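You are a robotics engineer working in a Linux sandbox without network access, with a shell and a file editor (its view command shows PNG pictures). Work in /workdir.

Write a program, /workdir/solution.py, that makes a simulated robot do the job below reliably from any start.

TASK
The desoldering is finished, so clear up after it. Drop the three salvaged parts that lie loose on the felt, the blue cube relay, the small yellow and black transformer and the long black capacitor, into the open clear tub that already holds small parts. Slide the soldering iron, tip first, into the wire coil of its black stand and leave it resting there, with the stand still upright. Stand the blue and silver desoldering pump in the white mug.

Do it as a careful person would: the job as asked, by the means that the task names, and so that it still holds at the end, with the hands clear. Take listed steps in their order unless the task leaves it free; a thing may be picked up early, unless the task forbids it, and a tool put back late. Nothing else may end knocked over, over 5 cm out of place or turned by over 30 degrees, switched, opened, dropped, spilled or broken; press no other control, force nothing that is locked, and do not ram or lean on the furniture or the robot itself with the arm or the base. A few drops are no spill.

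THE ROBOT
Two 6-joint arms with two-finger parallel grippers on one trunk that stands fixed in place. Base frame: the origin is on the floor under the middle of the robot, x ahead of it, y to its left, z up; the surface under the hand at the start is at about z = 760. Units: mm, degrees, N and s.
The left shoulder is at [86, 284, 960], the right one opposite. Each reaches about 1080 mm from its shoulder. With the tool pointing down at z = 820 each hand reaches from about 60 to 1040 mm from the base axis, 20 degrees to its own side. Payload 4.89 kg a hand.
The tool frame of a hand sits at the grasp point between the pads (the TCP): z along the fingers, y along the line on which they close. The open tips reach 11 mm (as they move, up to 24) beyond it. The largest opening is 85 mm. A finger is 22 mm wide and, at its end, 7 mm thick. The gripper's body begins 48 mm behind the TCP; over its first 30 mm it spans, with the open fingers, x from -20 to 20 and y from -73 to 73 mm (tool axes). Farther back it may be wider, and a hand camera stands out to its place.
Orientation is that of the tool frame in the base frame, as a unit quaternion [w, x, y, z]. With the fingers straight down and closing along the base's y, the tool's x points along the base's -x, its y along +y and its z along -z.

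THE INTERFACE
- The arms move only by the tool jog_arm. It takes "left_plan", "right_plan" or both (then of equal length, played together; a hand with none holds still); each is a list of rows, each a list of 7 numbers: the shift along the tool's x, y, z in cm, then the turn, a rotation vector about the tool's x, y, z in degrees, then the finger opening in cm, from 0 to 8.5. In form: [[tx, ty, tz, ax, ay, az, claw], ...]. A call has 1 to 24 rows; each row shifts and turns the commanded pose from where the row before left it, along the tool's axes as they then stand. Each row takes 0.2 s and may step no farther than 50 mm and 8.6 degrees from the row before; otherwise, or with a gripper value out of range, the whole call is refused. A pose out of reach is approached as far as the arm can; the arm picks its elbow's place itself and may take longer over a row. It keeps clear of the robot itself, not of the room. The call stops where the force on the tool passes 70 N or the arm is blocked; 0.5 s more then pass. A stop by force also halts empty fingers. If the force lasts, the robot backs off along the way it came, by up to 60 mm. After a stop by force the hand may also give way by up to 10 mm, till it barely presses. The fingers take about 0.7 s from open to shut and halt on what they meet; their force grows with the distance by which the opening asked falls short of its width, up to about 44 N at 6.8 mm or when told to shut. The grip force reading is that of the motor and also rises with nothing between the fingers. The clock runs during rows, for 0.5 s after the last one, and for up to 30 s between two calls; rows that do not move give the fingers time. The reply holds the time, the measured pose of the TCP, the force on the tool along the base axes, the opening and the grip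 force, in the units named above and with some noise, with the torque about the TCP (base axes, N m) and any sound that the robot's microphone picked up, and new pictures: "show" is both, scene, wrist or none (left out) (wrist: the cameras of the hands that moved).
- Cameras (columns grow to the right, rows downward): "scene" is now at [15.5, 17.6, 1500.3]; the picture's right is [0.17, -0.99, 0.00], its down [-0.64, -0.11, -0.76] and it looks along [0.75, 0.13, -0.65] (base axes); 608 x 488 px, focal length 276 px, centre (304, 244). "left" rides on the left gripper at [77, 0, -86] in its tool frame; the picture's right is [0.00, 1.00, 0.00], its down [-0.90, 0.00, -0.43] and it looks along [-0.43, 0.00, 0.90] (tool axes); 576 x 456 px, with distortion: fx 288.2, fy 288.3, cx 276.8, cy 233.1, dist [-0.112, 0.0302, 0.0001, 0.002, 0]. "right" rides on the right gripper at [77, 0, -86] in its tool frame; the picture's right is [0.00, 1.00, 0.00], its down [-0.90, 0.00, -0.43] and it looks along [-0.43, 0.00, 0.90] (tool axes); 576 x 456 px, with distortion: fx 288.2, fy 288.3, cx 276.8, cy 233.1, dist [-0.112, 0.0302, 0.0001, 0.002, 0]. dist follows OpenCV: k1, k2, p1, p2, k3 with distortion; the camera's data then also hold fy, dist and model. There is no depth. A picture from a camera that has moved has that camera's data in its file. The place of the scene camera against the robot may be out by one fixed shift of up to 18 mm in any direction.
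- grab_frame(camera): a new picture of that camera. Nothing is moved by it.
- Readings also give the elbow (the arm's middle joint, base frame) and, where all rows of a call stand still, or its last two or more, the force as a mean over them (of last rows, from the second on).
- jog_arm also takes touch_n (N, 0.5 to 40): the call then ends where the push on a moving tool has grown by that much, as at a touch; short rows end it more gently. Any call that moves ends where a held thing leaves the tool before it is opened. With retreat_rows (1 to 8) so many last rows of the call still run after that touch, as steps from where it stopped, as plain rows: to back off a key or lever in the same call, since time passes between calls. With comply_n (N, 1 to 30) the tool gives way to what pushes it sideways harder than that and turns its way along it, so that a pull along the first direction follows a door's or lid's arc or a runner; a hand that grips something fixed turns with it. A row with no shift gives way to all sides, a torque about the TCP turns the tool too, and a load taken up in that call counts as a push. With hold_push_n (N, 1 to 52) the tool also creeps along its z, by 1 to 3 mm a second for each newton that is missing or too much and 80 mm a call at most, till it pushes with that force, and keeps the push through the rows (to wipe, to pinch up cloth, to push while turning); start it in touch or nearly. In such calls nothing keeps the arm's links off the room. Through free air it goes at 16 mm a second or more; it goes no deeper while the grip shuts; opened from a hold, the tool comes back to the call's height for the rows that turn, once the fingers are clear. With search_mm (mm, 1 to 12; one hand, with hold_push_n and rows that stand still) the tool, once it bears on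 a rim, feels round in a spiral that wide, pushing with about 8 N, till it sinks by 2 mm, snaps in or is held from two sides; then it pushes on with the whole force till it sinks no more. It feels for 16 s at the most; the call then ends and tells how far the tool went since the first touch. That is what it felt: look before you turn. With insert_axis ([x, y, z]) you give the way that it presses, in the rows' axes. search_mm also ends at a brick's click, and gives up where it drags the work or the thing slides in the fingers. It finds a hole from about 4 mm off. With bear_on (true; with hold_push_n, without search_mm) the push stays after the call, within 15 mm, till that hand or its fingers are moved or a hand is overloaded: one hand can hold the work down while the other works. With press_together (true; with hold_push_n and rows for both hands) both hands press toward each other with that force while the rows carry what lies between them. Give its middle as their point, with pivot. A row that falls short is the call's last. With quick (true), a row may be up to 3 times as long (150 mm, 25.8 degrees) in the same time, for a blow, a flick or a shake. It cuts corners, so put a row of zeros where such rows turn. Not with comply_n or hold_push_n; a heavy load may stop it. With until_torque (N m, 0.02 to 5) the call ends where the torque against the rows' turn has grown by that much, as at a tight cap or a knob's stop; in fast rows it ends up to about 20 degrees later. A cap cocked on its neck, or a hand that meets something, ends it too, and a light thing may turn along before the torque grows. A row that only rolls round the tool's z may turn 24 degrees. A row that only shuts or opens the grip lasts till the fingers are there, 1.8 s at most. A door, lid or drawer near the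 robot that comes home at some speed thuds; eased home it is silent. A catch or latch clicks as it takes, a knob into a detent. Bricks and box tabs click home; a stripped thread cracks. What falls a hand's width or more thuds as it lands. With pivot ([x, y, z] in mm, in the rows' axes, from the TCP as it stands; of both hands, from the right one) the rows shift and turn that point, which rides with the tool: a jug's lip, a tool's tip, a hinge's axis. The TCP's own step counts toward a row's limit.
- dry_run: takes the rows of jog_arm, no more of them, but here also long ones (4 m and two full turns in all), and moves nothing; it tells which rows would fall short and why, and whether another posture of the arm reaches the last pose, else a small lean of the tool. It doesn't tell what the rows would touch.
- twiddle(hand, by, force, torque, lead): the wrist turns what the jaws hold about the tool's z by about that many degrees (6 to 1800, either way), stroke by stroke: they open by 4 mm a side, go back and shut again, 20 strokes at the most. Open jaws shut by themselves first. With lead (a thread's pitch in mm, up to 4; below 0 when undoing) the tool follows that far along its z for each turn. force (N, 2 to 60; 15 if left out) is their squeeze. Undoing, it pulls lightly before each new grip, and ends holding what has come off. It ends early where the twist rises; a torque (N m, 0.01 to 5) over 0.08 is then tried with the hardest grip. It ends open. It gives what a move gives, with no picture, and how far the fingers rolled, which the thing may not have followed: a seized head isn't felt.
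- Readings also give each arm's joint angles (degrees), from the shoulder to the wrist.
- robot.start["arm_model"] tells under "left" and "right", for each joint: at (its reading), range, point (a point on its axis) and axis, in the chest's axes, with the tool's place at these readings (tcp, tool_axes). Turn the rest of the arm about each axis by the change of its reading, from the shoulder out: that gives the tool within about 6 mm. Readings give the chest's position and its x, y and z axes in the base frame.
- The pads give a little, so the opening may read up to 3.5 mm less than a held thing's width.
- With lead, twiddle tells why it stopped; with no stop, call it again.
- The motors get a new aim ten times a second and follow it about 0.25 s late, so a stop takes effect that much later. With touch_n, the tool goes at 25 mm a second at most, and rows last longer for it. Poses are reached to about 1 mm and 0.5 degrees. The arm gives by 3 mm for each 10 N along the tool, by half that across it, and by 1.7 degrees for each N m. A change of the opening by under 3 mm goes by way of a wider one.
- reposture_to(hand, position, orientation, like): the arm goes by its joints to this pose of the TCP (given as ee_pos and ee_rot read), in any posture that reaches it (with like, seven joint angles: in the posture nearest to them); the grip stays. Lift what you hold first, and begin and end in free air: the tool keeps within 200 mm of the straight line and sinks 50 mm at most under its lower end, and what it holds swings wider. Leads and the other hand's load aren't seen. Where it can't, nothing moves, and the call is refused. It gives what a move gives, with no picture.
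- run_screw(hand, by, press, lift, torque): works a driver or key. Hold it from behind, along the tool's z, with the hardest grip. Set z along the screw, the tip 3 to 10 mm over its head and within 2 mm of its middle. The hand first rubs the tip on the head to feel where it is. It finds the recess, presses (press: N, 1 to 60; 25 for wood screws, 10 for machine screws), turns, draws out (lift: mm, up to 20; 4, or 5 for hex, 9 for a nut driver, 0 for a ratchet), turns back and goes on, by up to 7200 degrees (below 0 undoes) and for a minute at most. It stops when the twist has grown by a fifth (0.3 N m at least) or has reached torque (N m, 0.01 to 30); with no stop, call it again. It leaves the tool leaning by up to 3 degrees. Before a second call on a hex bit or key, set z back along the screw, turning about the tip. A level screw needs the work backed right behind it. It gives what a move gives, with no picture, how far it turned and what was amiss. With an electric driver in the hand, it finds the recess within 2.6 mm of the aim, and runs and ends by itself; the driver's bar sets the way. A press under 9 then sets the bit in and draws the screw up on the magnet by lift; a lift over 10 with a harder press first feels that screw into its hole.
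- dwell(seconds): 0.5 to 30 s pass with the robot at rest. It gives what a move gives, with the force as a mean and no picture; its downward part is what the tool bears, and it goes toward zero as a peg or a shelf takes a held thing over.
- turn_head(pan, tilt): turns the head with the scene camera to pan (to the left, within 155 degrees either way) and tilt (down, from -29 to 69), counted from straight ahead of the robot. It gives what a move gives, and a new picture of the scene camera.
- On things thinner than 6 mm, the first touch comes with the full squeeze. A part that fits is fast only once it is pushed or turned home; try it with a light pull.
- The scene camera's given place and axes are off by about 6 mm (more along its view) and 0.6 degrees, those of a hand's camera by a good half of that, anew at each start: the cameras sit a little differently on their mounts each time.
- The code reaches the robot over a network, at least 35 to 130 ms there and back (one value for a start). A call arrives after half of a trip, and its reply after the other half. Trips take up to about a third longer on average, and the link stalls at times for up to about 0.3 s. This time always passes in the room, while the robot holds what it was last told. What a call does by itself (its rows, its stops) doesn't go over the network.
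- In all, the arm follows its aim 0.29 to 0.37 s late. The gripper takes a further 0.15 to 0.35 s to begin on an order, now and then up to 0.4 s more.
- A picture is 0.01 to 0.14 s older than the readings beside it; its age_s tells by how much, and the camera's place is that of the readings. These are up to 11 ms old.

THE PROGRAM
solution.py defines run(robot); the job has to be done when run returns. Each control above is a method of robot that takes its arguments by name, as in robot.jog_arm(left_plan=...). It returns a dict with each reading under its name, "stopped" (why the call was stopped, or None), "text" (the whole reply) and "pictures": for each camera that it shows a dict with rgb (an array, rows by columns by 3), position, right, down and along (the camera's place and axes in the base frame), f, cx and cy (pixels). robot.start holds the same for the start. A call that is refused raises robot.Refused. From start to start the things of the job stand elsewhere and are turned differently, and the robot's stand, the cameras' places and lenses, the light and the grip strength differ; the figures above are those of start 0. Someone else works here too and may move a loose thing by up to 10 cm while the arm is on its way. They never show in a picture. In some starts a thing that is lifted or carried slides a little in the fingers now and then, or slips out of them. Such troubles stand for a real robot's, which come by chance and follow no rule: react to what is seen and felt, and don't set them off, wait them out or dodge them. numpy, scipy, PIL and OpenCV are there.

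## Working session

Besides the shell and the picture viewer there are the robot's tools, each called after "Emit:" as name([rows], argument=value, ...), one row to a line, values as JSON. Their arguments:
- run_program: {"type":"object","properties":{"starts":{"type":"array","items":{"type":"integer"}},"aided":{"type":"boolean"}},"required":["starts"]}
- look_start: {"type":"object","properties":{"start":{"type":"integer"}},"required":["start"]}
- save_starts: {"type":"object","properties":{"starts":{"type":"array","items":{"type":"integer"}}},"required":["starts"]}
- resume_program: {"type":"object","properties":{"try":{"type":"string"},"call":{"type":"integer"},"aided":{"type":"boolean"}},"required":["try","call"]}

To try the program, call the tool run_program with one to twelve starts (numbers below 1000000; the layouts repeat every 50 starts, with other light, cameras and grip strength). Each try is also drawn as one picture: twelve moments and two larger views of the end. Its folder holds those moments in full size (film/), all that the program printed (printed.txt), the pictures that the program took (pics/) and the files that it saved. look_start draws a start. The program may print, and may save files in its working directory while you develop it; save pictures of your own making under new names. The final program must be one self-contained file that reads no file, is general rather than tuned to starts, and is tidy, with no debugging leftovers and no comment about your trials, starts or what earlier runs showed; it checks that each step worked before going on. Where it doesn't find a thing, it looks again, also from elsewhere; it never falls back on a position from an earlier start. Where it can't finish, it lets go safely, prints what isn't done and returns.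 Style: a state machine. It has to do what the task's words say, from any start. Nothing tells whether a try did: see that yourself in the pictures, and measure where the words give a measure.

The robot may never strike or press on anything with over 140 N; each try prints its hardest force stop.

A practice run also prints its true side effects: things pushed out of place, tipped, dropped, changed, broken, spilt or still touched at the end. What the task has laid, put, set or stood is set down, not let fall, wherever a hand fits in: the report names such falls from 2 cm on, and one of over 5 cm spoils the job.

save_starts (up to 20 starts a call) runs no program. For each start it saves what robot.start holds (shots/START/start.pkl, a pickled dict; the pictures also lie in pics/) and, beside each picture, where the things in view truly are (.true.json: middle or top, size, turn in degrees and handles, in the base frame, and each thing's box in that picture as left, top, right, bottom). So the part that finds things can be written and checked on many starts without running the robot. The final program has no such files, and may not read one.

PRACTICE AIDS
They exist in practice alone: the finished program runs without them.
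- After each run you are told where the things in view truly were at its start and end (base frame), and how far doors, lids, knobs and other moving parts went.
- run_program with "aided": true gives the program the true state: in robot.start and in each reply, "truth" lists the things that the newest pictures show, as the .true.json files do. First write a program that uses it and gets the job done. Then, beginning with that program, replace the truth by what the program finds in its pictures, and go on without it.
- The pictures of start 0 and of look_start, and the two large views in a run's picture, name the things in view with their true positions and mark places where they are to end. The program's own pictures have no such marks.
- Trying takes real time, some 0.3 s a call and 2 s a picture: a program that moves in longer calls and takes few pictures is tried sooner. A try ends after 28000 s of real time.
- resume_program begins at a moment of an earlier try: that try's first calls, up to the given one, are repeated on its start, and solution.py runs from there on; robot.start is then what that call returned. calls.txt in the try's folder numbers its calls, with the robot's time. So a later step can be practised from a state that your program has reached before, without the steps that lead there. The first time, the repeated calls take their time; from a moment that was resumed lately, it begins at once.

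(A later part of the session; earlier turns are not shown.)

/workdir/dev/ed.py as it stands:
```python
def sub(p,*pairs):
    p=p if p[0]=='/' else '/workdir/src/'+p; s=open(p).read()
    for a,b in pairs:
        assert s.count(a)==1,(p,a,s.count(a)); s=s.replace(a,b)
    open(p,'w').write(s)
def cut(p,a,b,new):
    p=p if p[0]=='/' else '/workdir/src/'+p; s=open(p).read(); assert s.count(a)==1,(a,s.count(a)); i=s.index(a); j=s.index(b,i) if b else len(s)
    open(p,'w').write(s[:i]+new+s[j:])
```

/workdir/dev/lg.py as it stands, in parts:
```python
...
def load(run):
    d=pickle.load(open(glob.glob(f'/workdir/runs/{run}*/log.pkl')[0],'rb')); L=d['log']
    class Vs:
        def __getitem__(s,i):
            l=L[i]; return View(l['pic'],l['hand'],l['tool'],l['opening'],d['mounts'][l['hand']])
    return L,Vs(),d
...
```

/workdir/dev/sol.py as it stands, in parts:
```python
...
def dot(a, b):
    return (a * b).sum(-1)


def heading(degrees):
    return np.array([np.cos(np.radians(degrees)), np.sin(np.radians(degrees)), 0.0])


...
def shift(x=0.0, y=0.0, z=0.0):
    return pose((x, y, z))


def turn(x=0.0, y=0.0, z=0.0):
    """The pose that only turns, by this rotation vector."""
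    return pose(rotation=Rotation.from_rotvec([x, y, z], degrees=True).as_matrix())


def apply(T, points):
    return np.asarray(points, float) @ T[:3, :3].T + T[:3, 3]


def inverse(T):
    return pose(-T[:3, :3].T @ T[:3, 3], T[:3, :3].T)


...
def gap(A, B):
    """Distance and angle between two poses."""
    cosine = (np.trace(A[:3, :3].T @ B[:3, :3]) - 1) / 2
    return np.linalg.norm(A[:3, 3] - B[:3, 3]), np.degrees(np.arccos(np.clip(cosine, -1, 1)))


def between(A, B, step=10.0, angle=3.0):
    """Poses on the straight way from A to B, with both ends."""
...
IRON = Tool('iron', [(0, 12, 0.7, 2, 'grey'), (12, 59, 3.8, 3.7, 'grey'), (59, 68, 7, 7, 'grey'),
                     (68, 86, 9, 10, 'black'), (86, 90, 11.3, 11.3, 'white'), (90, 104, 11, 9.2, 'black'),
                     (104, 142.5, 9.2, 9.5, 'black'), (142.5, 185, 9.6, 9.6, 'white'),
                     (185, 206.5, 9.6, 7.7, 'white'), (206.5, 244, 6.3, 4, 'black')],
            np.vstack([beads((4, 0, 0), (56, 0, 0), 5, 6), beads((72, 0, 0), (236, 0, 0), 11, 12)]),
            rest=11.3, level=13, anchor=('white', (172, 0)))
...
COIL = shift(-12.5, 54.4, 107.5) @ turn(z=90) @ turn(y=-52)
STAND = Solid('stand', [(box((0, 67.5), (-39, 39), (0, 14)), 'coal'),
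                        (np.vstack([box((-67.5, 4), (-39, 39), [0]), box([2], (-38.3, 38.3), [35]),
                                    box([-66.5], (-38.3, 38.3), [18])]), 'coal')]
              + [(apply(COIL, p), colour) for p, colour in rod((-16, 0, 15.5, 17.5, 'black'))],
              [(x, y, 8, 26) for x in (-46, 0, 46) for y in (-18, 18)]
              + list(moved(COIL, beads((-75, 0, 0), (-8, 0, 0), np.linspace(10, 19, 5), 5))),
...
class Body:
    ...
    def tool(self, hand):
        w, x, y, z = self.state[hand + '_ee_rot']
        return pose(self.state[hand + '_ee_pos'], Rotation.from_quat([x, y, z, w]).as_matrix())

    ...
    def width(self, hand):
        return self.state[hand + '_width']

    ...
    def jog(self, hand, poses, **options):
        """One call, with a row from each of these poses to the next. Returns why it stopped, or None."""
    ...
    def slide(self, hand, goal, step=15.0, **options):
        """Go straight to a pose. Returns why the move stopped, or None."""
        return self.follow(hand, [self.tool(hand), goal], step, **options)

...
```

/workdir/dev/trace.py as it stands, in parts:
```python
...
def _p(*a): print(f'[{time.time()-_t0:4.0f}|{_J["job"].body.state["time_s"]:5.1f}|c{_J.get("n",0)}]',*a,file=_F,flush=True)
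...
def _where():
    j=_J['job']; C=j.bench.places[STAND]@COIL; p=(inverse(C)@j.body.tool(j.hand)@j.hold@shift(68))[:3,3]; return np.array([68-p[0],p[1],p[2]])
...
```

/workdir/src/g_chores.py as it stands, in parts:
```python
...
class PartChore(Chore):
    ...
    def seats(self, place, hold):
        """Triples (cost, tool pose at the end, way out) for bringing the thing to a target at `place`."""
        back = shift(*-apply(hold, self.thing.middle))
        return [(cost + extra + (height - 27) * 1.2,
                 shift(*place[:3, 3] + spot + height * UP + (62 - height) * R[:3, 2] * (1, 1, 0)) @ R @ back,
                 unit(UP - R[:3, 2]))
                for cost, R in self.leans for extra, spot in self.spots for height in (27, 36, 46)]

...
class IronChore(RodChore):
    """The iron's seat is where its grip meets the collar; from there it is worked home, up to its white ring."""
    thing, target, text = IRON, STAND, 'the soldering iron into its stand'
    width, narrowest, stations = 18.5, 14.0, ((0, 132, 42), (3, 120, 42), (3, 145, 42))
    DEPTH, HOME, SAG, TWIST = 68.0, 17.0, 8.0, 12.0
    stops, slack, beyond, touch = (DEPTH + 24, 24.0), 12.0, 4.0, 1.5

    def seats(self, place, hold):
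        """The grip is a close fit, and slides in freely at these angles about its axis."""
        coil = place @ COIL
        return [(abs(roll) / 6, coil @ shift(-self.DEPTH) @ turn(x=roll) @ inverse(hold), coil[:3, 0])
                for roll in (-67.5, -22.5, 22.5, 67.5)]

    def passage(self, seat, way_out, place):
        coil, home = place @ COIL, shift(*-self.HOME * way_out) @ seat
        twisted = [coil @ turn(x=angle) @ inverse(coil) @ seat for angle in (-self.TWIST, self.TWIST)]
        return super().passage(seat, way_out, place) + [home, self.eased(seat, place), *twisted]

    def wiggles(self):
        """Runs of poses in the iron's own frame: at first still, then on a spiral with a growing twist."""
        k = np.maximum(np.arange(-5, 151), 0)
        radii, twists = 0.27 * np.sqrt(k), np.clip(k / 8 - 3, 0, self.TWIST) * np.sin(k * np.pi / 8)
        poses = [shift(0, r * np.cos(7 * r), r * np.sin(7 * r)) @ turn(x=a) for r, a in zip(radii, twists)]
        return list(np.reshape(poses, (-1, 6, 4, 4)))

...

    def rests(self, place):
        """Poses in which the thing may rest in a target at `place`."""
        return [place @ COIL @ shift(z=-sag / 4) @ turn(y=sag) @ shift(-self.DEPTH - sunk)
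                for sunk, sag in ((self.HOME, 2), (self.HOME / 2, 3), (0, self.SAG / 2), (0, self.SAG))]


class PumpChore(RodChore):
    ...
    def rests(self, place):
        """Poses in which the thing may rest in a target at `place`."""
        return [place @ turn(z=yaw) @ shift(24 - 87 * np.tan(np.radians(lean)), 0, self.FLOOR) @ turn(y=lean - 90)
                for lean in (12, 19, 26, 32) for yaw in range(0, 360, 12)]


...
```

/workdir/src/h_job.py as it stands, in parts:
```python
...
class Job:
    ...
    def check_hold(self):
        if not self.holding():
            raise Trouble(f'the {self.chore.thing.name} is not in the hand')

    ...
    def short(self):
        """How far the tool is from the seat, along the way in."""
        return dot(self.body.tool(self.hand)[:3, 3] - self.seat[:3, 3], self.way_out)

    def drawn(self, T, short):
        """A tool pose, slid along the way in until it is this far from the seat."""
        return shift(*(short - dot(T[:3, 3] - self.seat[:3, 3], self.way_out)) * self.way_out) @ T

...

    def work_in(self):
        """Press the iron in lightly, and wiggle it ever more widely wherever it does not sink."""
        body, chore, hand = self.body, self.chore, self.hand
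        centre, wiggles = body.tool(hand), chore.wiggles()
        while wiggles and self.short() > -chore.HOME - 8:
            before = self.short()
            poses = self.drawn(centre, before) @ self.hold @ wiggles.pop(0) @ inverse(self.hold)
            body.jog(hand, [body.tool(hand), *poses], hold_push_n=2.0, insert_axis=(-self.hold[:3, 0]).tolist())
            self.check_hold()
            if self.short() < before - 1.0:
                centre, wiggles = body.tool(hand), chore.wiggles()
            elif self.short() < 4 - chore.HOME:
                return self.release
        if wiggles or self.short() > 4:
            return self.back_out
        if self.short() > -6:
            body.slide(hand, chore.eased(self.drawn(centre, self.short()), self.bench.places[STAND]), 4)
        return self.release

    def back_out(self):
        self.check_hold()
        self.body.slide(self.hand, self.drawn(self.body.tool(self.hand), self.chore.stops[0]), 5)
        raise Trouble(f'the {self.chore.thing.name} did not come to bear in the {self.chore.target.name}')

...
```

View /workdir/view/a.png

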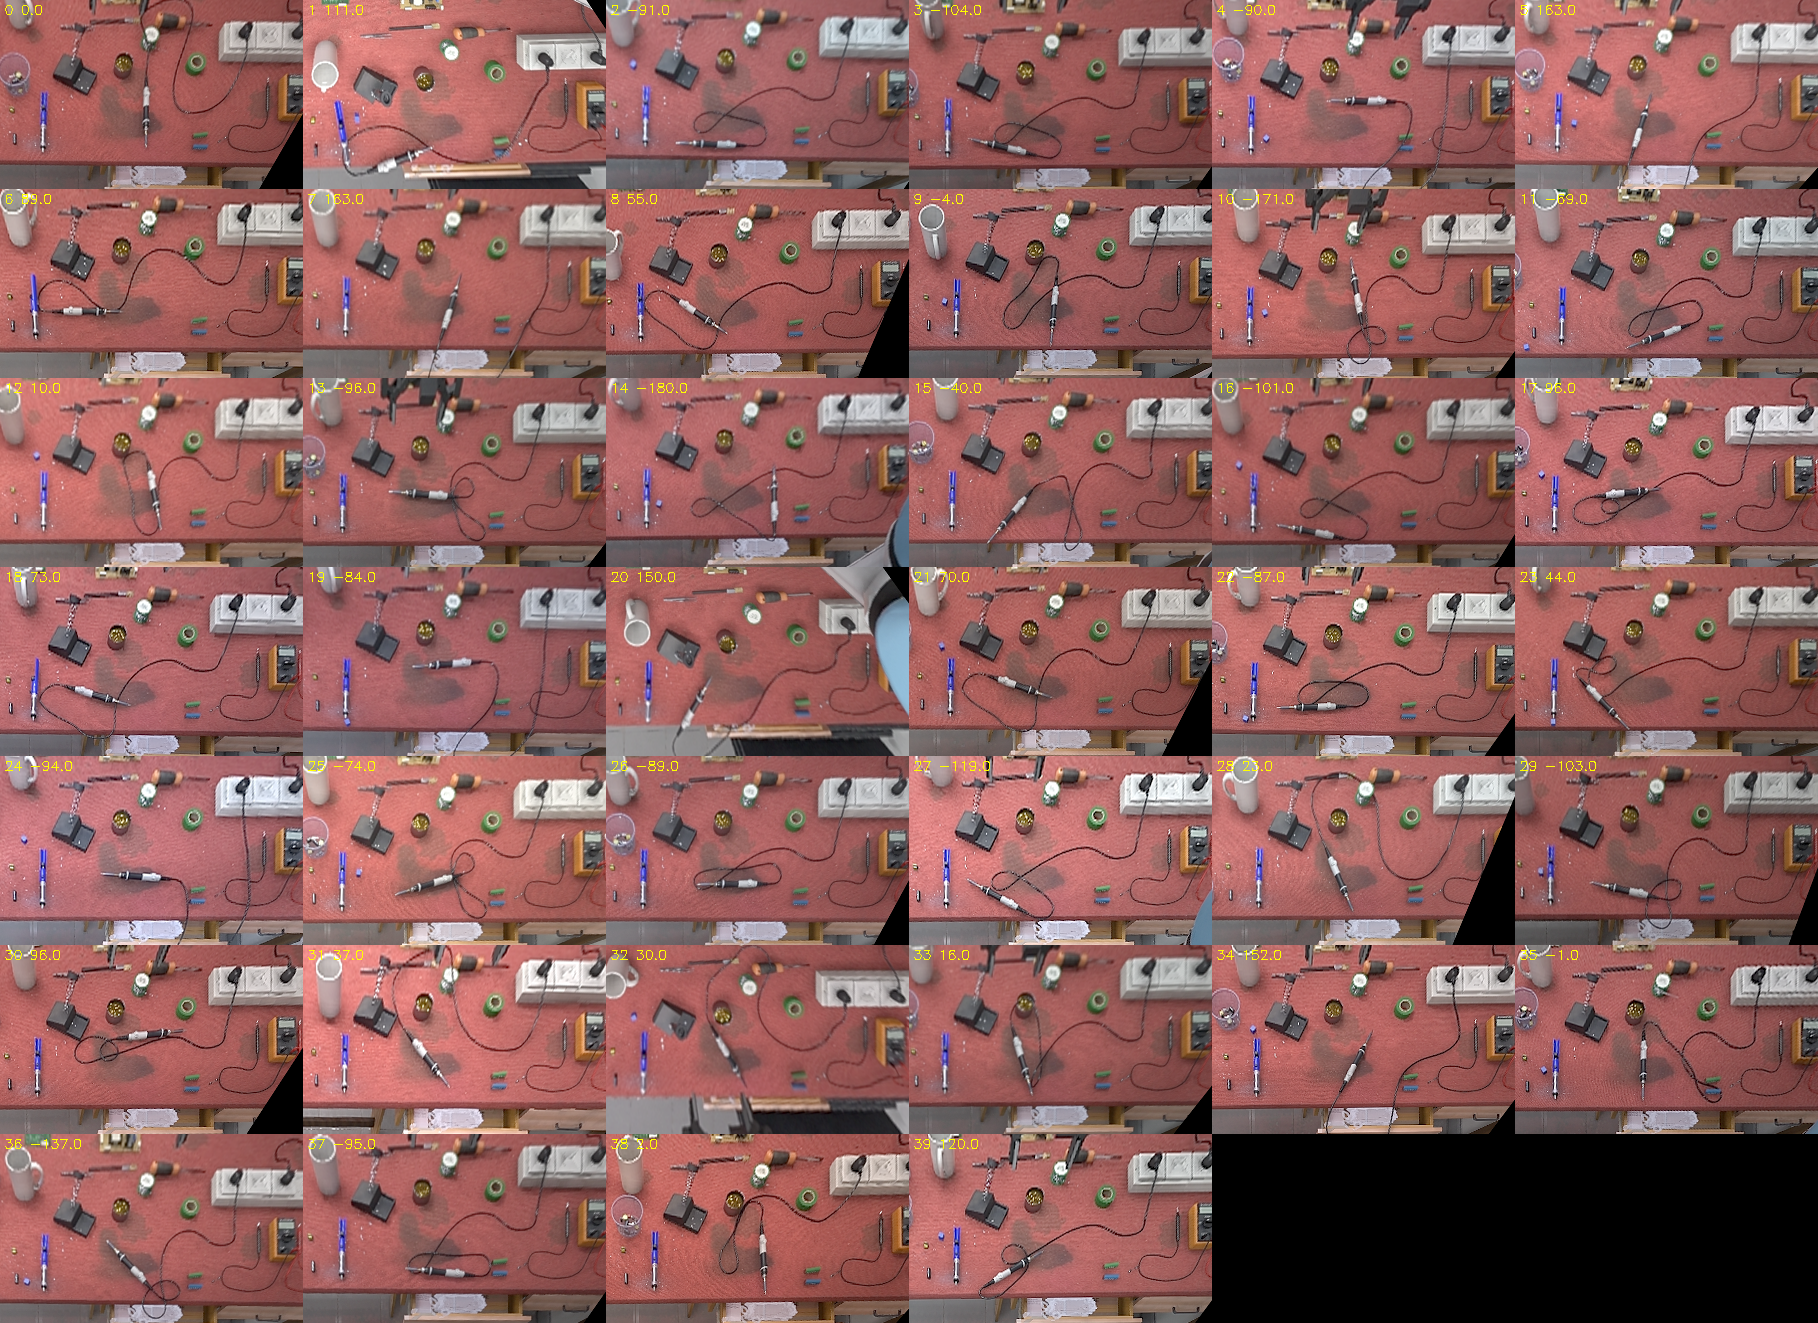

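```bash
cd /workdir/dev; cat > t52.py <<'E'
import pickle,glob,re,numpy as np
for d in sorted(glob.glob('/workdir/runs/04[4-9]_*')+glob.glob('/workdir/runs/051*')):
    try: tr=open(d+'/trace.txt').read(); L=pickle.load(open(d+'/log.pkl','rb'))['log']
    except Exception as e: continue
    w=re.findall(r'work_in release (.*) uv',tr)
    if not w: continue
    w=w[-1].split()
    pre=post=None; st=None; roll=None
    for l in L:
        T={t['name']:t for t in l['truth'] or []}
        if 'soldering iron stand' in T: st=T['soldering iron stand']
        if l['chore']=='iron' and 'soldering iron' in T:
            if l['tag']=='lower': pre=T['soldering iron']
            if l['tag']=='verify' and post is None: post=T['soldering iron']; s2=st
    if post is None: continue
    a=np.radians(s2['yaw']+90); rel=np.array(post['centre'])-s2['centre']
    print(d.split('/')[-1].replace('start',''),len(w),w[-1],'held tilt',pre and pre['tilt'],'rest',round(rel[0]*np.cos(a)+rel[1]*np.sin(a),1),post['centre'][2],post['tilt'],post['foot_top_z'][1],'st',s2['tilt'])
E
python t52.py
```

```text
044_101 13 82 held tilt 76 rest 65.2 895.0 77 997.0 st 0
044_120 29 81 held tilt 76 rest 67.2 900.0 76 1005.0 st 0
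044_151 15 84 held tilt 76 rest 66.0 895.0 77 998.0 st 0
044_60 8 84 held tilt 55 rest 66.1 894.0 52 996.0 st 0
045_202 5 84 held tilt 55 rest 65.7 894.0 52 996.0 st 0
045_205 13 84 held tilt 56 rest 65.7 894.0 52 996.0 st 0
045_206 4 84 held tilt 54 rest 65.7 894.0 52 996.0 st 0
045_207 36 81 held tilt 56 rest 71.9 903.0 51 1005.0 st 0
045_209 12 85 held tilt 55 rest 66.1 895.0 52 996.0 st 0
045_218 12 85 held tilt 56 rest 65.7 894.0 52 995.0 st 0
045_228 4 86 held tilt 55 rest 65.7 894.0 52 996.0 st 0
045_229 11 85 held tilt 55 rest 65.7 894.0 52 995.0 st 0
046_200 11 84 held tilt 54 rest 65.9 894.0 53 996.0 st 0
046_203 4 84 held tilt 55 rest 65.4 894.0 52 996.0 st 0
046_208 5 84 held tilt 54 rest 65.7 894.0 52 996.0 st 0
046_212 5 84 held tilt 56 rest 63.9 896.0 55 1002.0 st 0
046_213 7 86 held tilt 55 rest 66.1 894.0 52 996.0 st 0
046_214 26 82 held tilt 55 rest 69.0 898.0 52 999.0 st 0
046_216 5 85 held tilt 55 rest 66.1 895.0 52 996.0 st 0
046_217 5 83 held tilt 54 rest 66.1 894.0 52 995.0 st 0
046_225 19 82 held tilt 55 rest 65.9 894.0 52 996.0 st 0
046_227 7 84 held tilt 55 rest 66.3 896.0 52 998.0 st 0
047_250 4 85 held tilt 56 rest 65.7 894.0 52 995.0 st 0
047_253 6 85 held tilt 55 rest 65.2 894.0 52 996.0 st 0
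047_255 6 85 held tilt 52 rest 66.1 894.0 52 996.0 st 0
047_270 16 85 held tilt 77 rest 63.9 897.0 75 1003.0 st 0
048_255 5 84 held tilt 55 rest 66.4 894.0 52 996.0 st 0
048_301 7 82 held tilt 77 rest 65.7 895.0 77 998.0 st 0
048_303 4 82 held tilt 56 rest 67.4 897.0 53 998.0 st 0
048_305 17 81 held tilt 53 rest 69.5 898.0 51 999.0 st 0
048_313 8 85 held tilt 55 rest 66.1 894.0 52 996.0 st 0
048_320 6 85 held tilt 76 rest 63.4 896.0 76 1001.0 st 0
048_324 6 83 held tilt 55 rest 63.4 896.0 55 1001.0 st 0
049_255 4 86 held tilt 55 rest 63.4 896.0 55 1001.0 st 0
049_307 4 85 held tilt 56 rest 66.1 894.0 52 996.0 st 0
049_309 7 86 held tilt 56 rest 65.7 894.0 52 996.0 st 0
049_311 23 81 held tilt 55 rest 68.9 898.0 51 999.0 st 0
049_316 12 86 held tilt 54 rest 66.5 894.0 52 996.0 st 0
049_322 11 85 held tilt 55 rest 65.7 894.0 52 995.0 st 0
049_326 7 85 held tilt 55 rest 66.1 895.0 53 998.0 st 0
051_30 5 82 held tilt 56 rest 99.0 799.0 23 824.0 st 60
051_33 26 72 held tilt 61 rest 81.8 903.0 77 999.0 st 0
051_80 4 85 held tilt 54 rest 66.1 894.0 52 995.0 st 0
051_83 33 81 held tilt 63 rest 69.2 899.0 55 1001.0 st 0
```

```bash
cd /workdir/dev; cat > t53.py <<'E'
import pickle,glob,re,numpy as np,sys
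for d in sorted(sum((glob.glob('/workdir/runs/'+g) for g in sys.argv[1:]),[])):
    try: tr=open(d+'/trace.txt').read(); D=pickle.load(open(d+'/log.pkl','rb'))
    except Exception as e: continue
    w=re.findall(r'\|c(\d+)\] +work_in \w+ (.*) uv (.*)',tr)
    if not w: continue
    c=int(w[-1][0]); j=[j for j in D['jog'] if j['call']<=c][-1]
    L=D['log']; pre=None
    for l in L:
        T={t['name']:t for t in l['truth'] or []}
        if l['chore']=='iron' and 'soldering iron' in T and l['tag']=='lower': pre=T['soldering iron']['tilt']
    t=re.findall(r'touch at (.*)',tr)[-1]
    if len(w[-1][1].split())>9: print(d.split('/')[-1].replace('start',''),'w',j['w'],'tilt',pre,re.sub(' +',' ',t),w[-1][1],re.sub(' +',' ',w[-1][2]))
E
python t53.py '04[4-9]*' '051*'
```

```text
044_101 w 18.3 tilt 76 [65.7 -1.3 1.5] 66 66 66 66 67 68 71 74 76 78 81 82 82 [-0.9 -0.5] 
044_120 w 18.2 tilt 76 [67.9 1. -1.3] 68 68 68 69 69 69 69 70 70 70 70 70 69 69 69 70 70 71 74 76 79 79 79 80 80 80 79 81 81 [3.7 1.4] 
044_151 w 18.7 tilt 76 [67.3 -0.5 0.6] 67 68 68 68 68 68 68 69 72 74 78 79 82 84 84 [-1.1 2.5] 
045_205 w 18.3 tilt 56 [67.6 -0.6 -1.3] 68 68 68 68 69 72 75 77 80 81 83 84 84 [-1.2 0.4] 
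045_207 w 18.5 tilt 56 [67.6 -0.1 -0.3] 68 68 68 68 68 67 68 68 69 69 69 69 69 69 69 69 70 70 72 76 76 76 76 77 77 78 77 78 79 78 79 80 80 80 80 81 [2.7 6.5] 
045_209 w 18.3 tilt 55 [68.3 -1. 1.5] 69 69 69 69 69 69 69 73 77 81 85 85 [1.2 1.7] 
045_218 w 18.6 tilt 56 [67.2 1.1 0.2] 67 68 68 68 73 74 77 79 82 83 85 85 [-0. 1.5] 
045_229 w 18.4 tilt 55 [67.7 1.6 0.6] 68 68 68 69 73 76 79 81 83 85 85 [-0.2 0.7] 
046_200 w 18.3 tilt 54 [67.1 -0.8 0.7] 67 67 68 68 68 68 71 76 80 83 84 [ 1.3 -0.9] 
046_214 w 18.2 tilt 55 [69.6 0.1 0.1] 70 70 70 70 71 70 71 71 72 72 72 72 71 70 70 70 71 71 72 74 78 80 80 81 81 82 [0.2 4.1] 
046_225 w 18.2 tilt 55 [68.2 0.7 -1.5] 68 68 69 69 69 69 69 69 69 70 74 76 79 80 80 80 81 82 82 [-0.5 1.4] 
047_270 w 18.6 tilt 77 [67.1 0.3 0.6] 67 67 68 68 68 68 69 69 70 73 75 78 80 83 85 85 [0.2 2.6] 
048_305 w 18.2 tilt 53 [68.8 -0. -0.4] 69 69 69 70 70 70 69 69 70 71 74 76 78 80 81 80 81 [-1.5 0.9] 
049_311 w 18.5 tilt 55 [68.5 1.3 -1.5] 68 69 69 69 69 69 69 69 69 70 74 76 78 78 78 79 79 80 78 79 80 81 81 [2. 1.3] 
049_316 w 18.6 tilt 54 [68.4 -1.4 0.7] 69 69 69 69 69 69 70 75 78 83 86 86 [0.1 1.2] 
049_322 w 18.5 tilt 55 [69.1 -1. -0.3] 69 69 70 70 70 70 75 80 84 85 85 [ 1.1 -2.1] 
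051_33 w 19.5 tilt 61 [67.8 0.9 0.3] 68 68 68 68 69 69 69 70 70 70 70 70 70 70 70 70 71 71 72 72 73 73 72 72 72 72 [ 0.9 -2.6] 
051_83 w 19.6 tilt 63 [60.6 0.9 -1. ] 65 68 68 68 68 69 69 68 69 69 70 70 71 70 70 70 69 70 70 70 70 71 70 69 70 70 71 71 75 78 80 81 81 [ 2.1 -0.6] 
```

```bash
cd /workdir; cat dev/ed.py
cd dev; python - <<'E'
from ed import *
cut('g_chores.py','    def wiggles(self):','    def rests(self, place):','''    def wiggles(self, entered):
        """Runs of poses in the iron's own frame: spirals that feel for the bore, at one angle after another."""
        if entered:
            spirals = [(0, 0, 0.0, 6), (0, 0, 0.8, 6)] + [(roll, 0.5, 0.5, 6) for roll in (7, -7, 14, -14, 21, -21)]
        else:
            spirals = [(0, 0, 0.0, 6), (0, 0, 2.2, 54), (15, 2.2, 0, 36), (-15, 0, 2.2, 36), (0, 2.2, 3.2, 54)]
        poses = [shift(0, r * np.cos(7 * r), r * np.sin(7 * r)) @ turn(x=roll) for roll, first, last, rows in spirals
                 for r in np.sqrt(np.linspace(first ** 2, last ** 2, rows))]
        return list(np.reshape(poses, (-1, 6, 4, 4)))

    def eased(self, tool, place, sunk):
        """The iron has play in the coil, most of it short of home, and falling through it could tip the stand over."""
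        sag, drop = (self.SAG, shift(1, 0, -2)) if sunk < 6 else (self.SAG / 2, shift(0.7, 0, -0.7))
        edge = place @ COIL @ shift(z=-10)
        return edge @ drop @ turn(y=sag) @ inverse(edge) @ tool

''')
sub('g_chores.py',('self.eased(seat, place),','self.eased(seat, place, 0),'),('68.0, 17.0, 8.0, 12.0','68.0, 17.0, 8.0, 15.0'))
cut('h_job.py','    def work_in(self):','    def back_out(self):','''    def work_in(self):
        """Press the iron in lightly, and wiggle it wherever it does not sink."""
        body, chore, hand = self.body, self.chore, self.hand
        centre, wiggles, deepest = self.seat, chore.wiggles(False), self.short()
        while wiggles and self.short() > -chore.HOME - 8:
            before = self.short()
            poses = self.drawn(centre, before) @ self.hold @ wiggles.pop(0) @ inverse(self.hold)
            first = between(body.tool(hand), poses[0], angle=5.0)
            body.jog(hand, [*first, *poses[1:]], hold_push_n=2.0, insert_axis=(-self.hold[:3, 0]).tolist())
            self.check_hold()
            if self.short() < min(before - 1.0, deepest - 1.0):
                centre, wiggles, deepest = body.tool(hand), chore.wiggles(self.short() < -4), self.short()
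            elif self.short() < 1.5 - chore.HOME:
                break
        if not -chore.HOME - 8 < self.short() < 4:
            return self.back_out
        if self.short() > 1.5 - chore.HOME:
            body.slide(hand, self.drawn(centre, self.short()), 4)
        body.slide(hand, chore.eased(body.tool(hand), self.bench.places[STAND], -self.short()), 2)
        return self.release

''')
E
cat > hook.py <<'E'
import os
_S=int(os.getcwd().split('start')[-1]); _C=collections.Counter()
def _patch(cls,name):
    def deco(f):
        old=getattr(cls,name)
        @functools.wraps(old)
        def g(s,*a,**k): return f(old,s,*a,**k)
        setattr(cls,name,g)
    return deco
job.chores=[c for c in job.chores if c.thing is IRON]
_ERR=[0,12,22,-12,0]; _C['k']=0
def _seats(self, place, hold):
    coil = place @ COIL
    return [(abs(roll) / 6, coil @ shift(-self.DEPTH) @ turn(x=roll+_ERR[_C['k']]) @ inverse(hold), coil[:3, 0]) for roll in (-67.5, -22.5, 22.5, 67.5)]
IronChore.seats=_seats
def _true():
    job.robot.grab_frame(camera=job.watchers[-1])
    s,i=_T['soldering iron stand'],_T['soldering iron']
    S=shift(*np.array(s['centre'])-13.5*heading(s['yaw']+90)-(0,0,58))@turn(z=s['yaw']); p=apply(inverse(S@COIL),i['centre'])
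    _C.setdefault('S0',np.r_[s['centre'],s['yaw']])
    return 'true',np.round([123-p[0],p[1],p[2]],1),'tilt',i['tilt'],'stand',(np.r_[s['centre'],s['yaw']]-_C['S0']).astype(int),s['tilt']
def _roll():
    I=inverse(job.bench.places[STAND]@COIL)@job.body.tool(job.hand)@job.hold
    return round(Rotation.from_matrix(I[:3,:3]).as_rotvec(degrees=True)[0])
_seq=[]
@_patch(Body,'jog')
def _(old,s,h,poses,**k):
    o=old(s,h,poses,**k)
    if 'hold_push_n' in k:
        r=_roll(); _seq.append((f'<{r}>' if abs(r-_C.get('r',999))>3 else '')+f'{_where()[0]:.0f}')
        if abs(r-_C.get('r',999))>3: _C['r']=r
    return o
def _moment():
    b=job.body; h=job.hand; r=job.robot
    F=np.array(r.dwell(seconds=30)[h+'_mean force']); M=np.mean([r.dwell(seconds=0.5)[h+'_ft_torque'] for _ in range(30)],0)
    S=job.bench.places[STAND]; p=job.drawn(b.tool(h),-17)[:3,3]; e=apply(S,(0,39,0))
    _p('W load',(S[:3,:3].T@F*100).round(),'M',round(-1000*dot(M+np.cross((p-e)/1000,F),S[:3,0])))
@_patch(Job,'line_up')
def _(old,s,stop):
    o=old(s,stop)
    if stop==24 and _C['k']==0 and not _C['m']: _C['m']=1; _true(); _moment()
    return o
@_patch(IronChore,'eased')
def _(old,s,tool,place,sunk):
    if _J['state']!='work_in': return old(s,tool,place,sunk)
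    _p('W err',_ERR[_C['k']],'w',job.body.width(job.hand),' '.join(_seq),'uv',_where()[1:],*_true()); _seq.clear(); _C.pop('r')
    return old(s,tool,place,sunk) if _C['k']==len(_ERR)-1 else tool
@_patch(Job,'release')
def _(old,s):
    if _C['k']<len(_ERR)-1:
        s.body.slide(s.hand,s.drawn(s.body.tool(s.hand),24),4)
        _C['k']+=1
        _, s.seat, s.way_out = min(s.chore.seats(s.bench.places[STAND], s.hold), key=lambda seat: sum(gap(seat[1], s.body.tool(s.hand))))
        s.body.slide(s.hand,s.drawn(s.seat,24),8)
        return s.lower
    _p('W eased',*_true()); return old(s)
@_patch(Job,'let_go')
def _(old,s):
    old(s); _p('W open',*_true())
@_patch(Job,'verify')
def _(old,s):
    _p('W end',*_true()); raise _Stop
E
cd ..; python dev/build.py dev/trace.py; cat > dev/w.sh <<'E'
#!/bin/bash
for d in /workdir/runs/$1; do echo == $(basename $d); grep -E "\] W |!!|BACK_OUT" $d/trace.txt | sed -e 's/^\[[^]]*\] W*//' -e 's/  */ /g' | cut -c1-${2:-260}; done
E
chmod +x dev/w.sh
```

```text
def sub(p,*pairs):
    p=p if p[0]=='/' else '/workdir/src/'+p; s=open(p).read()
    for a,b in pairs:
        assert s.count(a)==1,(p,a,s.count(a)); s=s.replace(a,b)
    open(p,'w').write(s)
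def cut(p,a,b,new):
    p=p if p[0]=='/' else '/workdir/src/'+p; s=open(p).read(); assert s.count(a)==1,(a,s.count(a)); i=s.index(a); j=s.index(b,i) if b else len(s)
    open(p,'w').write(s[:i]+new+s[j:])
```

Emit:
run_program(starts=[30,130,83,67,64,57], aided=true)

```text
start 30: the program ran to its end; ended at 486 s after 243 calls; force stops 0; side effects: none; picture: runs/053_start30/film.png
truly, at the start (base frame, mm): small yellow transformer middle [620.0, 180.0, 768.0], turned -90.0 degrees; clear parts tub middle [746.0, 247.0, 788.0], turned -62.0 degrees; blue relay middle [462.0, 387.0, 767.0], turned -94.0 degrees; long black capacitor middle [520.0, 170.0, 766.0], turned -90.0 degrees; soldering iron middle [690.0, -330.0, 771.0], turned 96.0 degrees; iron stand coil top [746.0, -27.0, 803.0], turned -117.0 degrees; blue desoldering pump middle [579.0, 71.0, 770.0], turned -1.0 degrees; mug middle [912.0, 121.0, 807.0], turned 27.0 degrees; soldering iron stand middle [749.0, -42.0, 818.0], turned -117.0 degrees; black speaker cabinet middle [661.0, 527.0, 945.0], turned -90.0 degrees; rosin lump middle [618.0, 300.0, 764.0], turned -90.0 degrees; desoldering pump release button middle [574.0, 71.0, 784.0], slid to -0.0 (shut 0.0, open 3.0); soldering iron heat dial middle [684.0, -273.0, 780.0], turned to 150.0 degrees (shut 0.0, open 250.0); soldering iron cord middle [663.0, -300.0, 767.0]; desoldering pump plunger middle [615.0, 70.0, 774.0], slid to 45.0 (shut 0.0, open 48.0); small yellow capacitor middle [719.0, 253.0, 766.0], turned -55.0 degrees
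truly, at the end (base frame, mm): clear parts tub middle [746.0, 247.0, 788.0], turned -62.0 degrees; blue relay middle [462.0, 387.0, 767.0], turned -94.0 degrees; long black capacitor middle [520.0, 170.0, 766.0], turned -90.0 degrees; soldering iron middle [798.0, -52.0, 894.0], turned -17.0 degrees; iron stand coil top [726.0, -30.0, 803.0], turned -108.0 degrees; blue desoldering pump middle [579.0, 71.0, 770.0], turned -1.0 degrees; mug middle [912.0, 121.0, 807.0], turned 27.0 degrees; soldering iron stand middle [732.0, -45.0, 818.0], turned -108.0 degrees; soldering iron heat dial middle [827.0, -65.0, 943.0], turned to 150.0 degrees (shut 0.0, open 250.0); soldering iron cord middle [855.0, -236.0, 885.0]; brass wool middle [765.0, -200.0, 781.0], slid to -0.0 (shut 0.0, open 14.0); brass wool tip cleaner middle [765.0, -200.0, 775.0], turned -90.0 degrees; tweezers leg middle [902.0, -37.0, 764.0], turned to -0.0 degrees (shut 0.0, open 5.0); steel tweezers middle [908.0, -45.0, 764.0], turned -90.0 degrees; solder slug middle [701.0, 39.0, 761.0], turned -120.0 degrees; black flux brush middle [931.0, -172.0, 764.0], turned -87.0 degrees
truly, parts that move: desoldering pump release button slides from 0 (shut) to 3 (open) mm: -0 at the start, -0 to -0 on the way, -0 at the end; soldering iron heat dial turns from 0 (shut) to 250 (open) degrees: 150 at the start, 150 to 150 on the way, 150 at the end; desoldering pump plunger slides from 0 (shut) to 48 (open) mm: 45 at the start, 45 to 45 on the way, 45 at the end; brass wool slides from 0 (shut) to 14 (open) mm: -0 at the start, -0 to -0 on the way, -0 at the end; tweezers leg turns from 0 (shut) to 5 (open) degrees: -0 at the start, -0 to -0 on the way, -0 at the end; left bench drawer slides from 0 (shut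) to 320 (open) mm: 92 at the start, 92 to 92 on the way, 92 at the end

start 130: the program ran to its end; ended at 643 s after 293 calls; force stops 0; side effects: stand was pushed out of place; picture: runs/053_start130/film.png
truly, at the start (base frame, mm): small yellow transformer middle [620.0, 180.0, 768.0], turned -90.0 degrees; clear parts tub middle [746.0, 247.0, 788.0], turned -62.0 degrees; blue relay middle [462.0, 387.0, 767.0], turned -94.0 degrees; long black capacitor middle [520.0, 170.0, 766.0], turned -90.0 degrees; soldering iron middle [690.0, -330.0, 771.0], turned 96.0 degrees; iron stand coil top [746.0, -27.0, 803.0], turned -117.0 degrees; blue desoldering pump middle [579.0, 71.0, 770.0], turned -1.0 degrees; mug middle [912.0, 121.0, 807.0], turned 27.0 degrees; soldering iron stand middle [749.0, -42.0, 818.0], turned -117.0 degrees; black speaker cabinet middle [661.0, 528.0, 945.0], turned -90.0 degrees; rosin lump middle [618.0, 300.0, 764.0], turned -90.0 degrees; desoldering pump release button middle [574.0, 71.0, 784.0], slid to -0.0 (shut 0.0, open 3.0); soldering iron heat dial middle [684.0, -273.0, 780.0], turned to 150.0 degrees (shut 0.0, open 250.0); desoldering pump plunger middle [615.0, 70.0, 774.0], slid to 45.0 (shut 0.0, open 48.0); soldering iron cord middle [663.0, -300.0, 767.0]; brass wool middle [765.0, -200.0, 781.0], slid to -0.0 (shut 0.0, open 14.0)
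truly, at the end (base frame, mm): clear parts tub middle [746.0, 247.0, 788.0], turned -62.0 degrees; blue relay middle [462.0, 387.0, 767.0], turned -94.0 degrees; long black capacitor middle [520.0, 170.0, 766.0], turned -90.0 degrees; soldering iron middle [903.0, -68.0, 894.0], turned -14.0 degrees; iron stand coil top [829.0, -49.0, 803.0], turned -104.0 degrees; blue desoldering pump middle [579.0, 71.0, 770.0], turned -1.0 degrees; mug middle [912.0, 121.0, 807.0], turned 27.0 degrees; soldering iron stand middle [836.0, -64.0, 818.0], turned -104.0 degrees; soldering iron heat dial middle [935.0, -85.0, 939.0], turned to 150.0 degrees (shut 0.0, open 250.0); soldering iron cord middle [905.0, -251.0, 863.0]; black flux brush middle [931.0, -172.0, 764.0], turned -87.0 degrees; tweezers leg middle [902.0, -36.0, 764.0], turned to -0.0 degrees (shut 0.0, open 5.0); steel tweezers middle [908.0, -45.0, 764.0], turned -90.0 degrees; brass wool middle [765.0, -200.0, 781.0], slid to -0.0 (shut 0.0, open 14.0); brass wool tip cleaner middle [765.0, -200.0, 775.0], turned -90.0 degrees; solder wire reel middle [852.0, -313.0, 774.0], turned -110.0 degrees
truly, parts that move: desoldering pump release button slides from 0 (shut) to 3 (open) mm: -0 at the start, -0 to -0 on the way, -0 at the end; soldering iron heat dial turns from 0 (shut) to 250 (open) degrees: 150 at the start, 150 to 150 on the way, 150 at the end; desoldering pump plunger slides from 0 (shut) to 48 (open) mm: 45 at the start, 45 to 45 on the way, 45 at the end; brass wool slides from 0 (shut) to 14 (open) mm: -0 at the start, -0 to -0 on the way, -0 at the end; tweezers leg turns from 0 (shut) to 5 (open) degrees: -0 at the start, -0 to -0 on the way, -0 at the end; left bench drawer slides from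 0 (shut) to 320 (open) mm: 92 at the start, 92 to 92 on the way, 92 at the end
back_out: the iron did not come to bear in the stand
align: the iron is not in line with the stand
carry: no room at the stand
carry: no room at the stand

start 83: the program ran to its end; ended at 463 s after 227 calls; force stops 0; side effects: none; picture: runs/053_start83/film.png
truly, at the start (base frame, mm): small yellow transformer middle [620.0, 130.0, 768.0], turned -90.0 degrees; clear parts tub middle [730.0, 155.0, 788.0], turned -17.0 degrees; blue relay middle [667.0, 262.0, 767.0], turned 112.0 degrees; long black capacitor middle [520.0, 120.0, 766.0], turned -90.0 degrees; soldering iron middle [581.0, -244.0, 771.0], turned 16.0 degrees; iron stand coil top [746.0, -77.0, 803.0], turned -117.0 degrees; blue desoldering pump middle [579.0, 21.0, 770.0], turned -1.0 degrees; mug middle [907.0, 88.0, 807.0], turned -39.0 degrees; soldering iron stand middle [749.0, -92.0, 818.0], turned -117.0 degrees; black speaker cabinet middle [661.0, 478.0, 945.0], turned -90.0 degrees; soldering iron heat dial middle [635.0, -228.0, 780.0], turned to 150.0 degrees (shut 0.0, open 250.0); rosin lump middle [618.0, 250.0, 764.0], turned -90.0 degrees; desoldering pump release button middle [574.0, 21.0, 784.0], slid to -0.0 (shut 0.0, open 3.0); desoldering pump plunger middle [615.0, 20.0, 774.0], slid to 45.0 (shut 0.0, open 48.0); black capacitor middle [712.0, 178.0, 770.0], turned 109.0 degrees; dark purple capacitor middle [734.0, 163.0, 770.0], turned 33.0 degrees
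truly, at the end (base frame, mm): clear parts tub middle [730.0, 155.0, 788.0], turned -17.0 degrees; blue relay middle [667.0, 262.0, 767.0], turned 112.0 degrees; long black capacitor middle [520.0, 120.0, 766.0], turned -90.0 degrees; soldering iron middle [809.0, -106.0, 894.0], turned -21.0 degrees; iron stand coil top [738.0, -78.0, 803.0], turned -111.0 degrees; blue desoldering pump middle [579.0, 21.0, 770.0], turned -1.0 degrees; mug middle [907.0, 88.0, 807.0], turned -39.0 degrees; soldering iron stand middle [743.0, -93.0, 818.0], turned -111.0 degrees; soldering iron heat dial middle [836.0, -121.0, 943.0], turned to 150.0 degrees (shut 0.0, open 250.0); desoldering pump plunger middle [615.0, 20.0, 774.0], slid to 45.0 (shut 0.0, open 48.0); solder slug middle [673.0, -75.0, 761.0], turned -140.0 degrees; solder slug middle [712.0, -14.0, 761.0], turned -98.0 degrees; brass wool middle [765.0, -250.0, 781.0], slid to -0.0 (shut 0.0, open 14.0); brass wool tip cleaner middle [765.0, -250.0, 775.0], turned -90.0 degrees; tweezers leg middle [902.0, -86.0, 764.0], turned to -0.0 degrees (shut 0.0, open 5.0); steel tweezers middle [908.0, -95.0, 764.0], turned -90.0 degrees
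truly, parts that move: soldering iron heat dial turns from 0 (shut) to 250 (open) degrees: 150 at the start, 150 to 150 on the way, 150 at the end; desoldering pump release button slides from 0 (shut) to 3 (open) mm: -0 at the start, -0 to -0 on the way, -0 at the end; desoldering pump plunger slides from 0 (shut) to 48 (open) mm: 45 at the start, 45 to 45 on the way, 45 at the end; brass wool slides from 0 (shut) to 14 (open) mm: -0 at the start, -0 to -0 on the way, -0 at the end; tweezers leg turns from 0 (shut) to 5 (open) degrees: -0 at the start, -0 to -0 on the way, -0 at the end

start 67: the program ran to its end; ended at 612 s after 296 calls; force stops 0; side effects: none; picture: runs/053_start67/film.png
truly, at the start (base frame, mm): small yellow transformer middle [570.0, 130.0, 768.0], turned -90.0 degrees; clear parts tub middle [703.0, 154.0, 788.0], turned -166.0 degrees; blue relay middle [634.0, 68.0, 767.0], turned -47.0 degrees; long black capacitor middle [470.0, 120.0, 766.0], turned -90.0 degrees; soldering iron middle [569.0, -240.0, 771.0], turned 96.0 degrees; iron stand coil top [696.0, -77.0, 803.0], turned -117.0 degrees; blue desoldering pump middle [529.0, 21.0, 770.0], turned -1.0 degrees; mug middle [870.0, 65.0, 807.0], turned 63.0 degrees; soldering iron stand middle [699.0, -92.0, 818.0], turned -117.0 degrees; black speaker cabinet middle [611.0, 477.0, 945.0], turned -90.0 degrees; soldering iron heat dial middle [564.0, -183.0, 780.0], turned to 150.0 degrees (shut 0.0, open 250.0); desoldering pump release button middle [524.0, 21.0, 784.0], slid to -0.0 (shut 0.0, open 3.0); desoldering pump plunger middle [565.0, 20.0, 774.0], slid to 45.0 (shut 0.0, open 48.0); brass wool middle [715.0, -250.0, 781.0], slid to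 -0.0 (shut 0.0, open 14.0); soldering iron cord middle [574.0, -327.0, 767.0]; rosin lump middle [568.0, 250.0, 764.0], turned -90.0 degrees
truly, at the end (base frame, mm): clear parts tub middle [703.0, 154.0, 788.0], turned -166.0 degrees; blue relay middle [634.0, 68.0, 767.0], turned -47.0 degrees; long black capacitor middle [470.0, 120.0, 766.0], turned -90.0 degrees; soldering iron middle [759.0, -107.0, 894.0], turned -25.0 degrees; iron stand coil top [690.0, -75.0, 803.0], turned -115.0 degrees; blue desoldering pump middle [529.0, 21.0, 770.0], turned -1.0 degrees; mug middle [870.0, 65.0, 807.0], turned 63.0 degrees; soldering iron stand middle [694.0, -90.0, 818.0], turned -115.0 degrees; soldering iron heat dial middle [785.0, -123.0, 943.0], turned to 150.0 degrees (shut 0.0, open 250.0); desoldering pump plunger middle [565.0, 20.0, 774.0], slid to 45.0 (shut 0.0, open 48.0); solder slug middle [604.0, -44.0, 761.0], turned -10.0 degrees; solder slug middle [662.0, -14.0, 761.0], turned -96.0 degrees; solder slug middle [580.0, -45.0, 761.0], turned -2.0 degrees; solder slug middle [623.0, -75.0, 761.0], turned -140.0 degrees; soldering iron cord middle [789.0, -295.0, 859.0]; brass wool middle [715.0, -250.0, 781.0], slid to -0.0 (shut 0.0, open 14.0)
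truly, parts that move: soldering iron heat dial turns from 0 (shut) to 250 (open) degrees: 150 at the start, 150 to 150 on the way, 150 at the end; desoldering pump release button slides from 0 (shut) to 3 (open) mm: -0 at the start, -0 to -0 on the way, -0 at the end; desoldering pump plunger slides from 0 (shut) to 48 (open) mm: 45 at the start, 45 to 45 on the way, 45 at the end; brass wool slides from 0 (shut) to 14 (open) mm: -0 at the start, -0 to -0 on the way, -0 at the end; tweezers leg turns from 0 (shut) to 5 (open) degrees: -0 at the start, -0 to -0 on the way, -0 at the end

start 64: the program crashed; ended at 196 s after 73 calls; force stops 0; side effects: none; picture: runs/053_start64/film.png
truly, at the start (base frame, mm): small yellow transformer middle [570.0, 180.0, 768.0], turned -90.0 degrees; clear parts tub middle [663.0, 298.0, 788.0], turned 93.0 degrees; blue relay middle [507.0, 28.0, 767.0], turned -28.0 degrees; long black capacitor middle [470.0, 170.0, 766.0], turned -90.0 degrees; soldering iron middle [523.0, -374.0, 771.0], turned -180.0 degrees; iron stand coil top [696.0, -27.0, 803.0], turned -117.0 degrees; blue desoldering pump middle [529.0, 71.0, 770.0], turned -1.0 degrees; mug middle [867.0, 138.0, 807.0], turned 129.0 degrees; soldering iron stand middle [699.0, -42.0, 818.0], turned -117.0 degrees; black speaker cabinet middle [611.0, 528.0, 945.0], turned -90.0 degrees; rosin lump middle [568.0, 300.0, 764.0], turned -90.0 degrees; black capacitor middle [648.0, 274.0, 770.0], turned -142.0 degrees; pale yellow disc capacitor middle [657.0, 319.0, 776.0], turned 112.0 degrees; dark purple capacitor middle [654.0, 299.0, 770.0], turned 143.0 degrees; dark green capacitor middle [643.0, 322.0, 770.0], turned 93.0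 degrees; black transistor middle [664.0, 270.0, 766.0], turned 143.0 degrees
truly, at the end (base frame, mm): small yellow transformer middle [570.0, 180.0, 768.0], turned -90.0 degrees; clear parts tub middle [663.0, 298.0, 788.0], turned 93.0 degrees; blue relay middle [507.0, 28.0, 767.0], turned -28.0 degrees; long black capacitor middle [470.0, 170.0, 766.0], turned -90.0 degrees; soldering iron middle [523.0, -374.0, 771.0], turned -180.0 degrees; iron stand coil top [696.0, -27.0, 803.0], turned -117.0 degrees; blue desoldering pump middle [529.0, 71.0, 770.0], turned -1.0 degrees; mug middle [867.0, 138.0, 807.0], turned 129.0 degrees; soldering iron stand middle [699.0, -42.0, 818.0], turned -117.0 degrees; soldering iron heat dial middle [466.0, -374.0, 780.0], turned to 150.0 degrees (shut 0.0, open 250.0); soldering iron cord middle [544.0, -331.0, 771.0]; penlight battery middle [450.0, -470.0, 767.0], turned -90.0 degrees; penlight battery middle [490.0, -470.0, 767.0], turned -82.0 degrees; crumpled white plastic bag middle [382.0, -360.0, 706.0]; left bench drawer middle [480.0, -381.0, 669.0], slid to 92.0 (shut 0.0, open 320.0); cartridge fuse middle [479.0, -551.0, 763.0], turned -60.0 degrees
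truly, parts that move: brass wool slides from 0 (shut) to 14 (open) mm: -0 at the start, -0 to -0 on the way, -0 at the end; desoldering pump release button slides from 0 (shut) to 3 (open) mm: -0 at the start, -0 to -0 on the way, -0 at the end; desoldering pump plunger slides from 0 (shut) to 48 (open) mm: 45 at the start, 45 to 45 on the way, 45 at the end; soldering iron heat dial turns from 0 (shut) to 250 (open) degrees: 150 at the start, 150 to 150 on the way, 150 at the end; tweezers leg turns from 0 (shut) to 5 (open) degrees: -0 at the start, -0 to -0 on the way, -0 at the end; left bench drawer slides from 0 (shut) to 320 (open) mm: 92 at the start, 92 to 92 on the way, 92 at the end
approach: the iron does not stay in one place
Traceback (most recent call last):
  File "solution.py", line 1837, in run
    globals()['job']=job; exec(open('/workdir/dev/hook.py').read(),globals()); job.run()
                                                                               ~~~~~~~^^
  File "solution.py", line 1382, in run
    state = state()
  File "solution.py", line 1828, in g
    try: return f(s)
                ~^^^
  File "solution.py", line 1704, in recover
    self.let_go()
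    ~~~~~~~~~~~^^
  File "<string>", line 7, in g
  File "<string>", line 59, in _
  File "<string>", line 17, in _true
IndexError: list index out of range

start 57: the program ran to its end; ended at 616 s after 289 calls; force stops 0; side effects: none; picture: runs/053_start57/film.png
truly, at the start (base frame, mm): small yellow transformer middle [620.0, 180.0, 768.0], turned -90.0 degrees; clear parts tub middle [719.0, 270.0, 788.0], turned -173.0 degrees; blue relay middle [551.0, 355.0, 767.0], turned 177.0 degrees; long black capacitor middle [520.0, 170.0, 766.0], turned -90.0 degrees; soldering iron middle [581.0, -292.0, 771.0], turned 163.0 degrees; iron stand coil top [746.0, -27.0, 803.0], turned -117.0 degrees; blue desoldering pump middle [579.0, 71.0, 770.0], turned -1.0 degrees; mug middle [849.0, 140.0, 807.0], turned 9.0 degrees; soldering iron stand middle [749.0, -42.0, 818.0], turned -117.0 degrees; black speaker cabinet middle [661.0, 528.0, 945.0], turned -90.0 degrees; rosin lump middle [618.0, 300.0, 764.0], turned -90.0 degrees; soldering iron heat dial middle [527.0, -275.0, 780.0], turned to 150.0 degrees (shut 0.0, open 250.0); pale yellow disc capacitor middle [699.0, 263.0, 776.0], turned -154.0 degrees; desoldering pump release button middle [574.0, 71.0, 784.0], slid to -0.0 (shut 0.0, open 3.0); eight-pin chip middle [708.0, 298.0, 766.0], turned -153.0 degrees; dark purple capacitor middle [718.0, 261.0, 770.0], turned -124.0 degrees
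truly, at the end (base frame, mm): clear parts tub middle [719.0, 270.0, 788.0], turned -173.0 degrees; blue relay middle [551.0, 355.0, 767.0], turned 177.0 degrees; long black capacitor middle [520.0, 170.0, 766.0], turned -90.0 degrees; soldering iron middle [806.0, -48.0, 895.0], turned -20.0 degrees; iron stand coil top [735.0, -22.0, 803.0], turned -110.0 degrees; blue desoldering pump middle [579.0, 71.0, 770.0], turned -1.0 degrees; mug middle [849.0, 140.0, 807.0], turned 9.0 degrees; soldering iron stand middle [740.0, -36.0, 818.0], turned -110.0 degrees; soldering iron heat dial middle [834.0, -62.0, 943.0], turned to 150.0 degrees (shut 0.0, open 250.0); brass wool middle [765.0, -200.0, 781.0], slid to -0.0 (shut 0.0, open 14.0); brass wool tip cleaner middle [765.0, -200.0, 775.0], turned -90.0 degrees; tweezers leg middle [902.0, -36.0, 764.0], turned to -0.0 degrees (shut 0.0, open 5.0); steel tweezers middle [908.0, -45.0, 764.0], turned -90.0 degrees; soldering iron cord middle [837.0, -267.0, 825.0]; black flux brush middle [927.0, -173.0, 764.0], turned -85.0 degrees; desoldering pump plunger middle [615.0, 70.0, 774.0], slid to 45.0 (shut 0.0, open 48.0)
truly, parts that move: soldering iron heat dial turns from 0 (shut) to 250 (open) degrees: 150 at the start, 150 to 150 on the way, 150 at the end; desoldering pump release button slides from 0 (shut) to 3 (open) mm: -0 at the start, -0 to -0 on the way, -0 at the end; desoldering pump plunger slides from 0 (shut) to 48 (open) mm: 45 at the start, 45 to 45 on the way, 45 at the end; brass wool slides from 0 (shut) to 14 (open) mm: -0 at the start, -0 to -0 on the way, -0 at the end; tweezers leg turns from 0 (shut) to 5 (open) degrees: -0 at the start, -0 to -0 on the way, -0 at the end; left bench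 drawer slides from 0 (shut) to 320 (open) mm: 92 at the start, 92 to 92 on the way, 92 at the end
back_out: the iron did not come to bear in the stand
carry: no free way for the right hand
carry: no free way for the right hand
```

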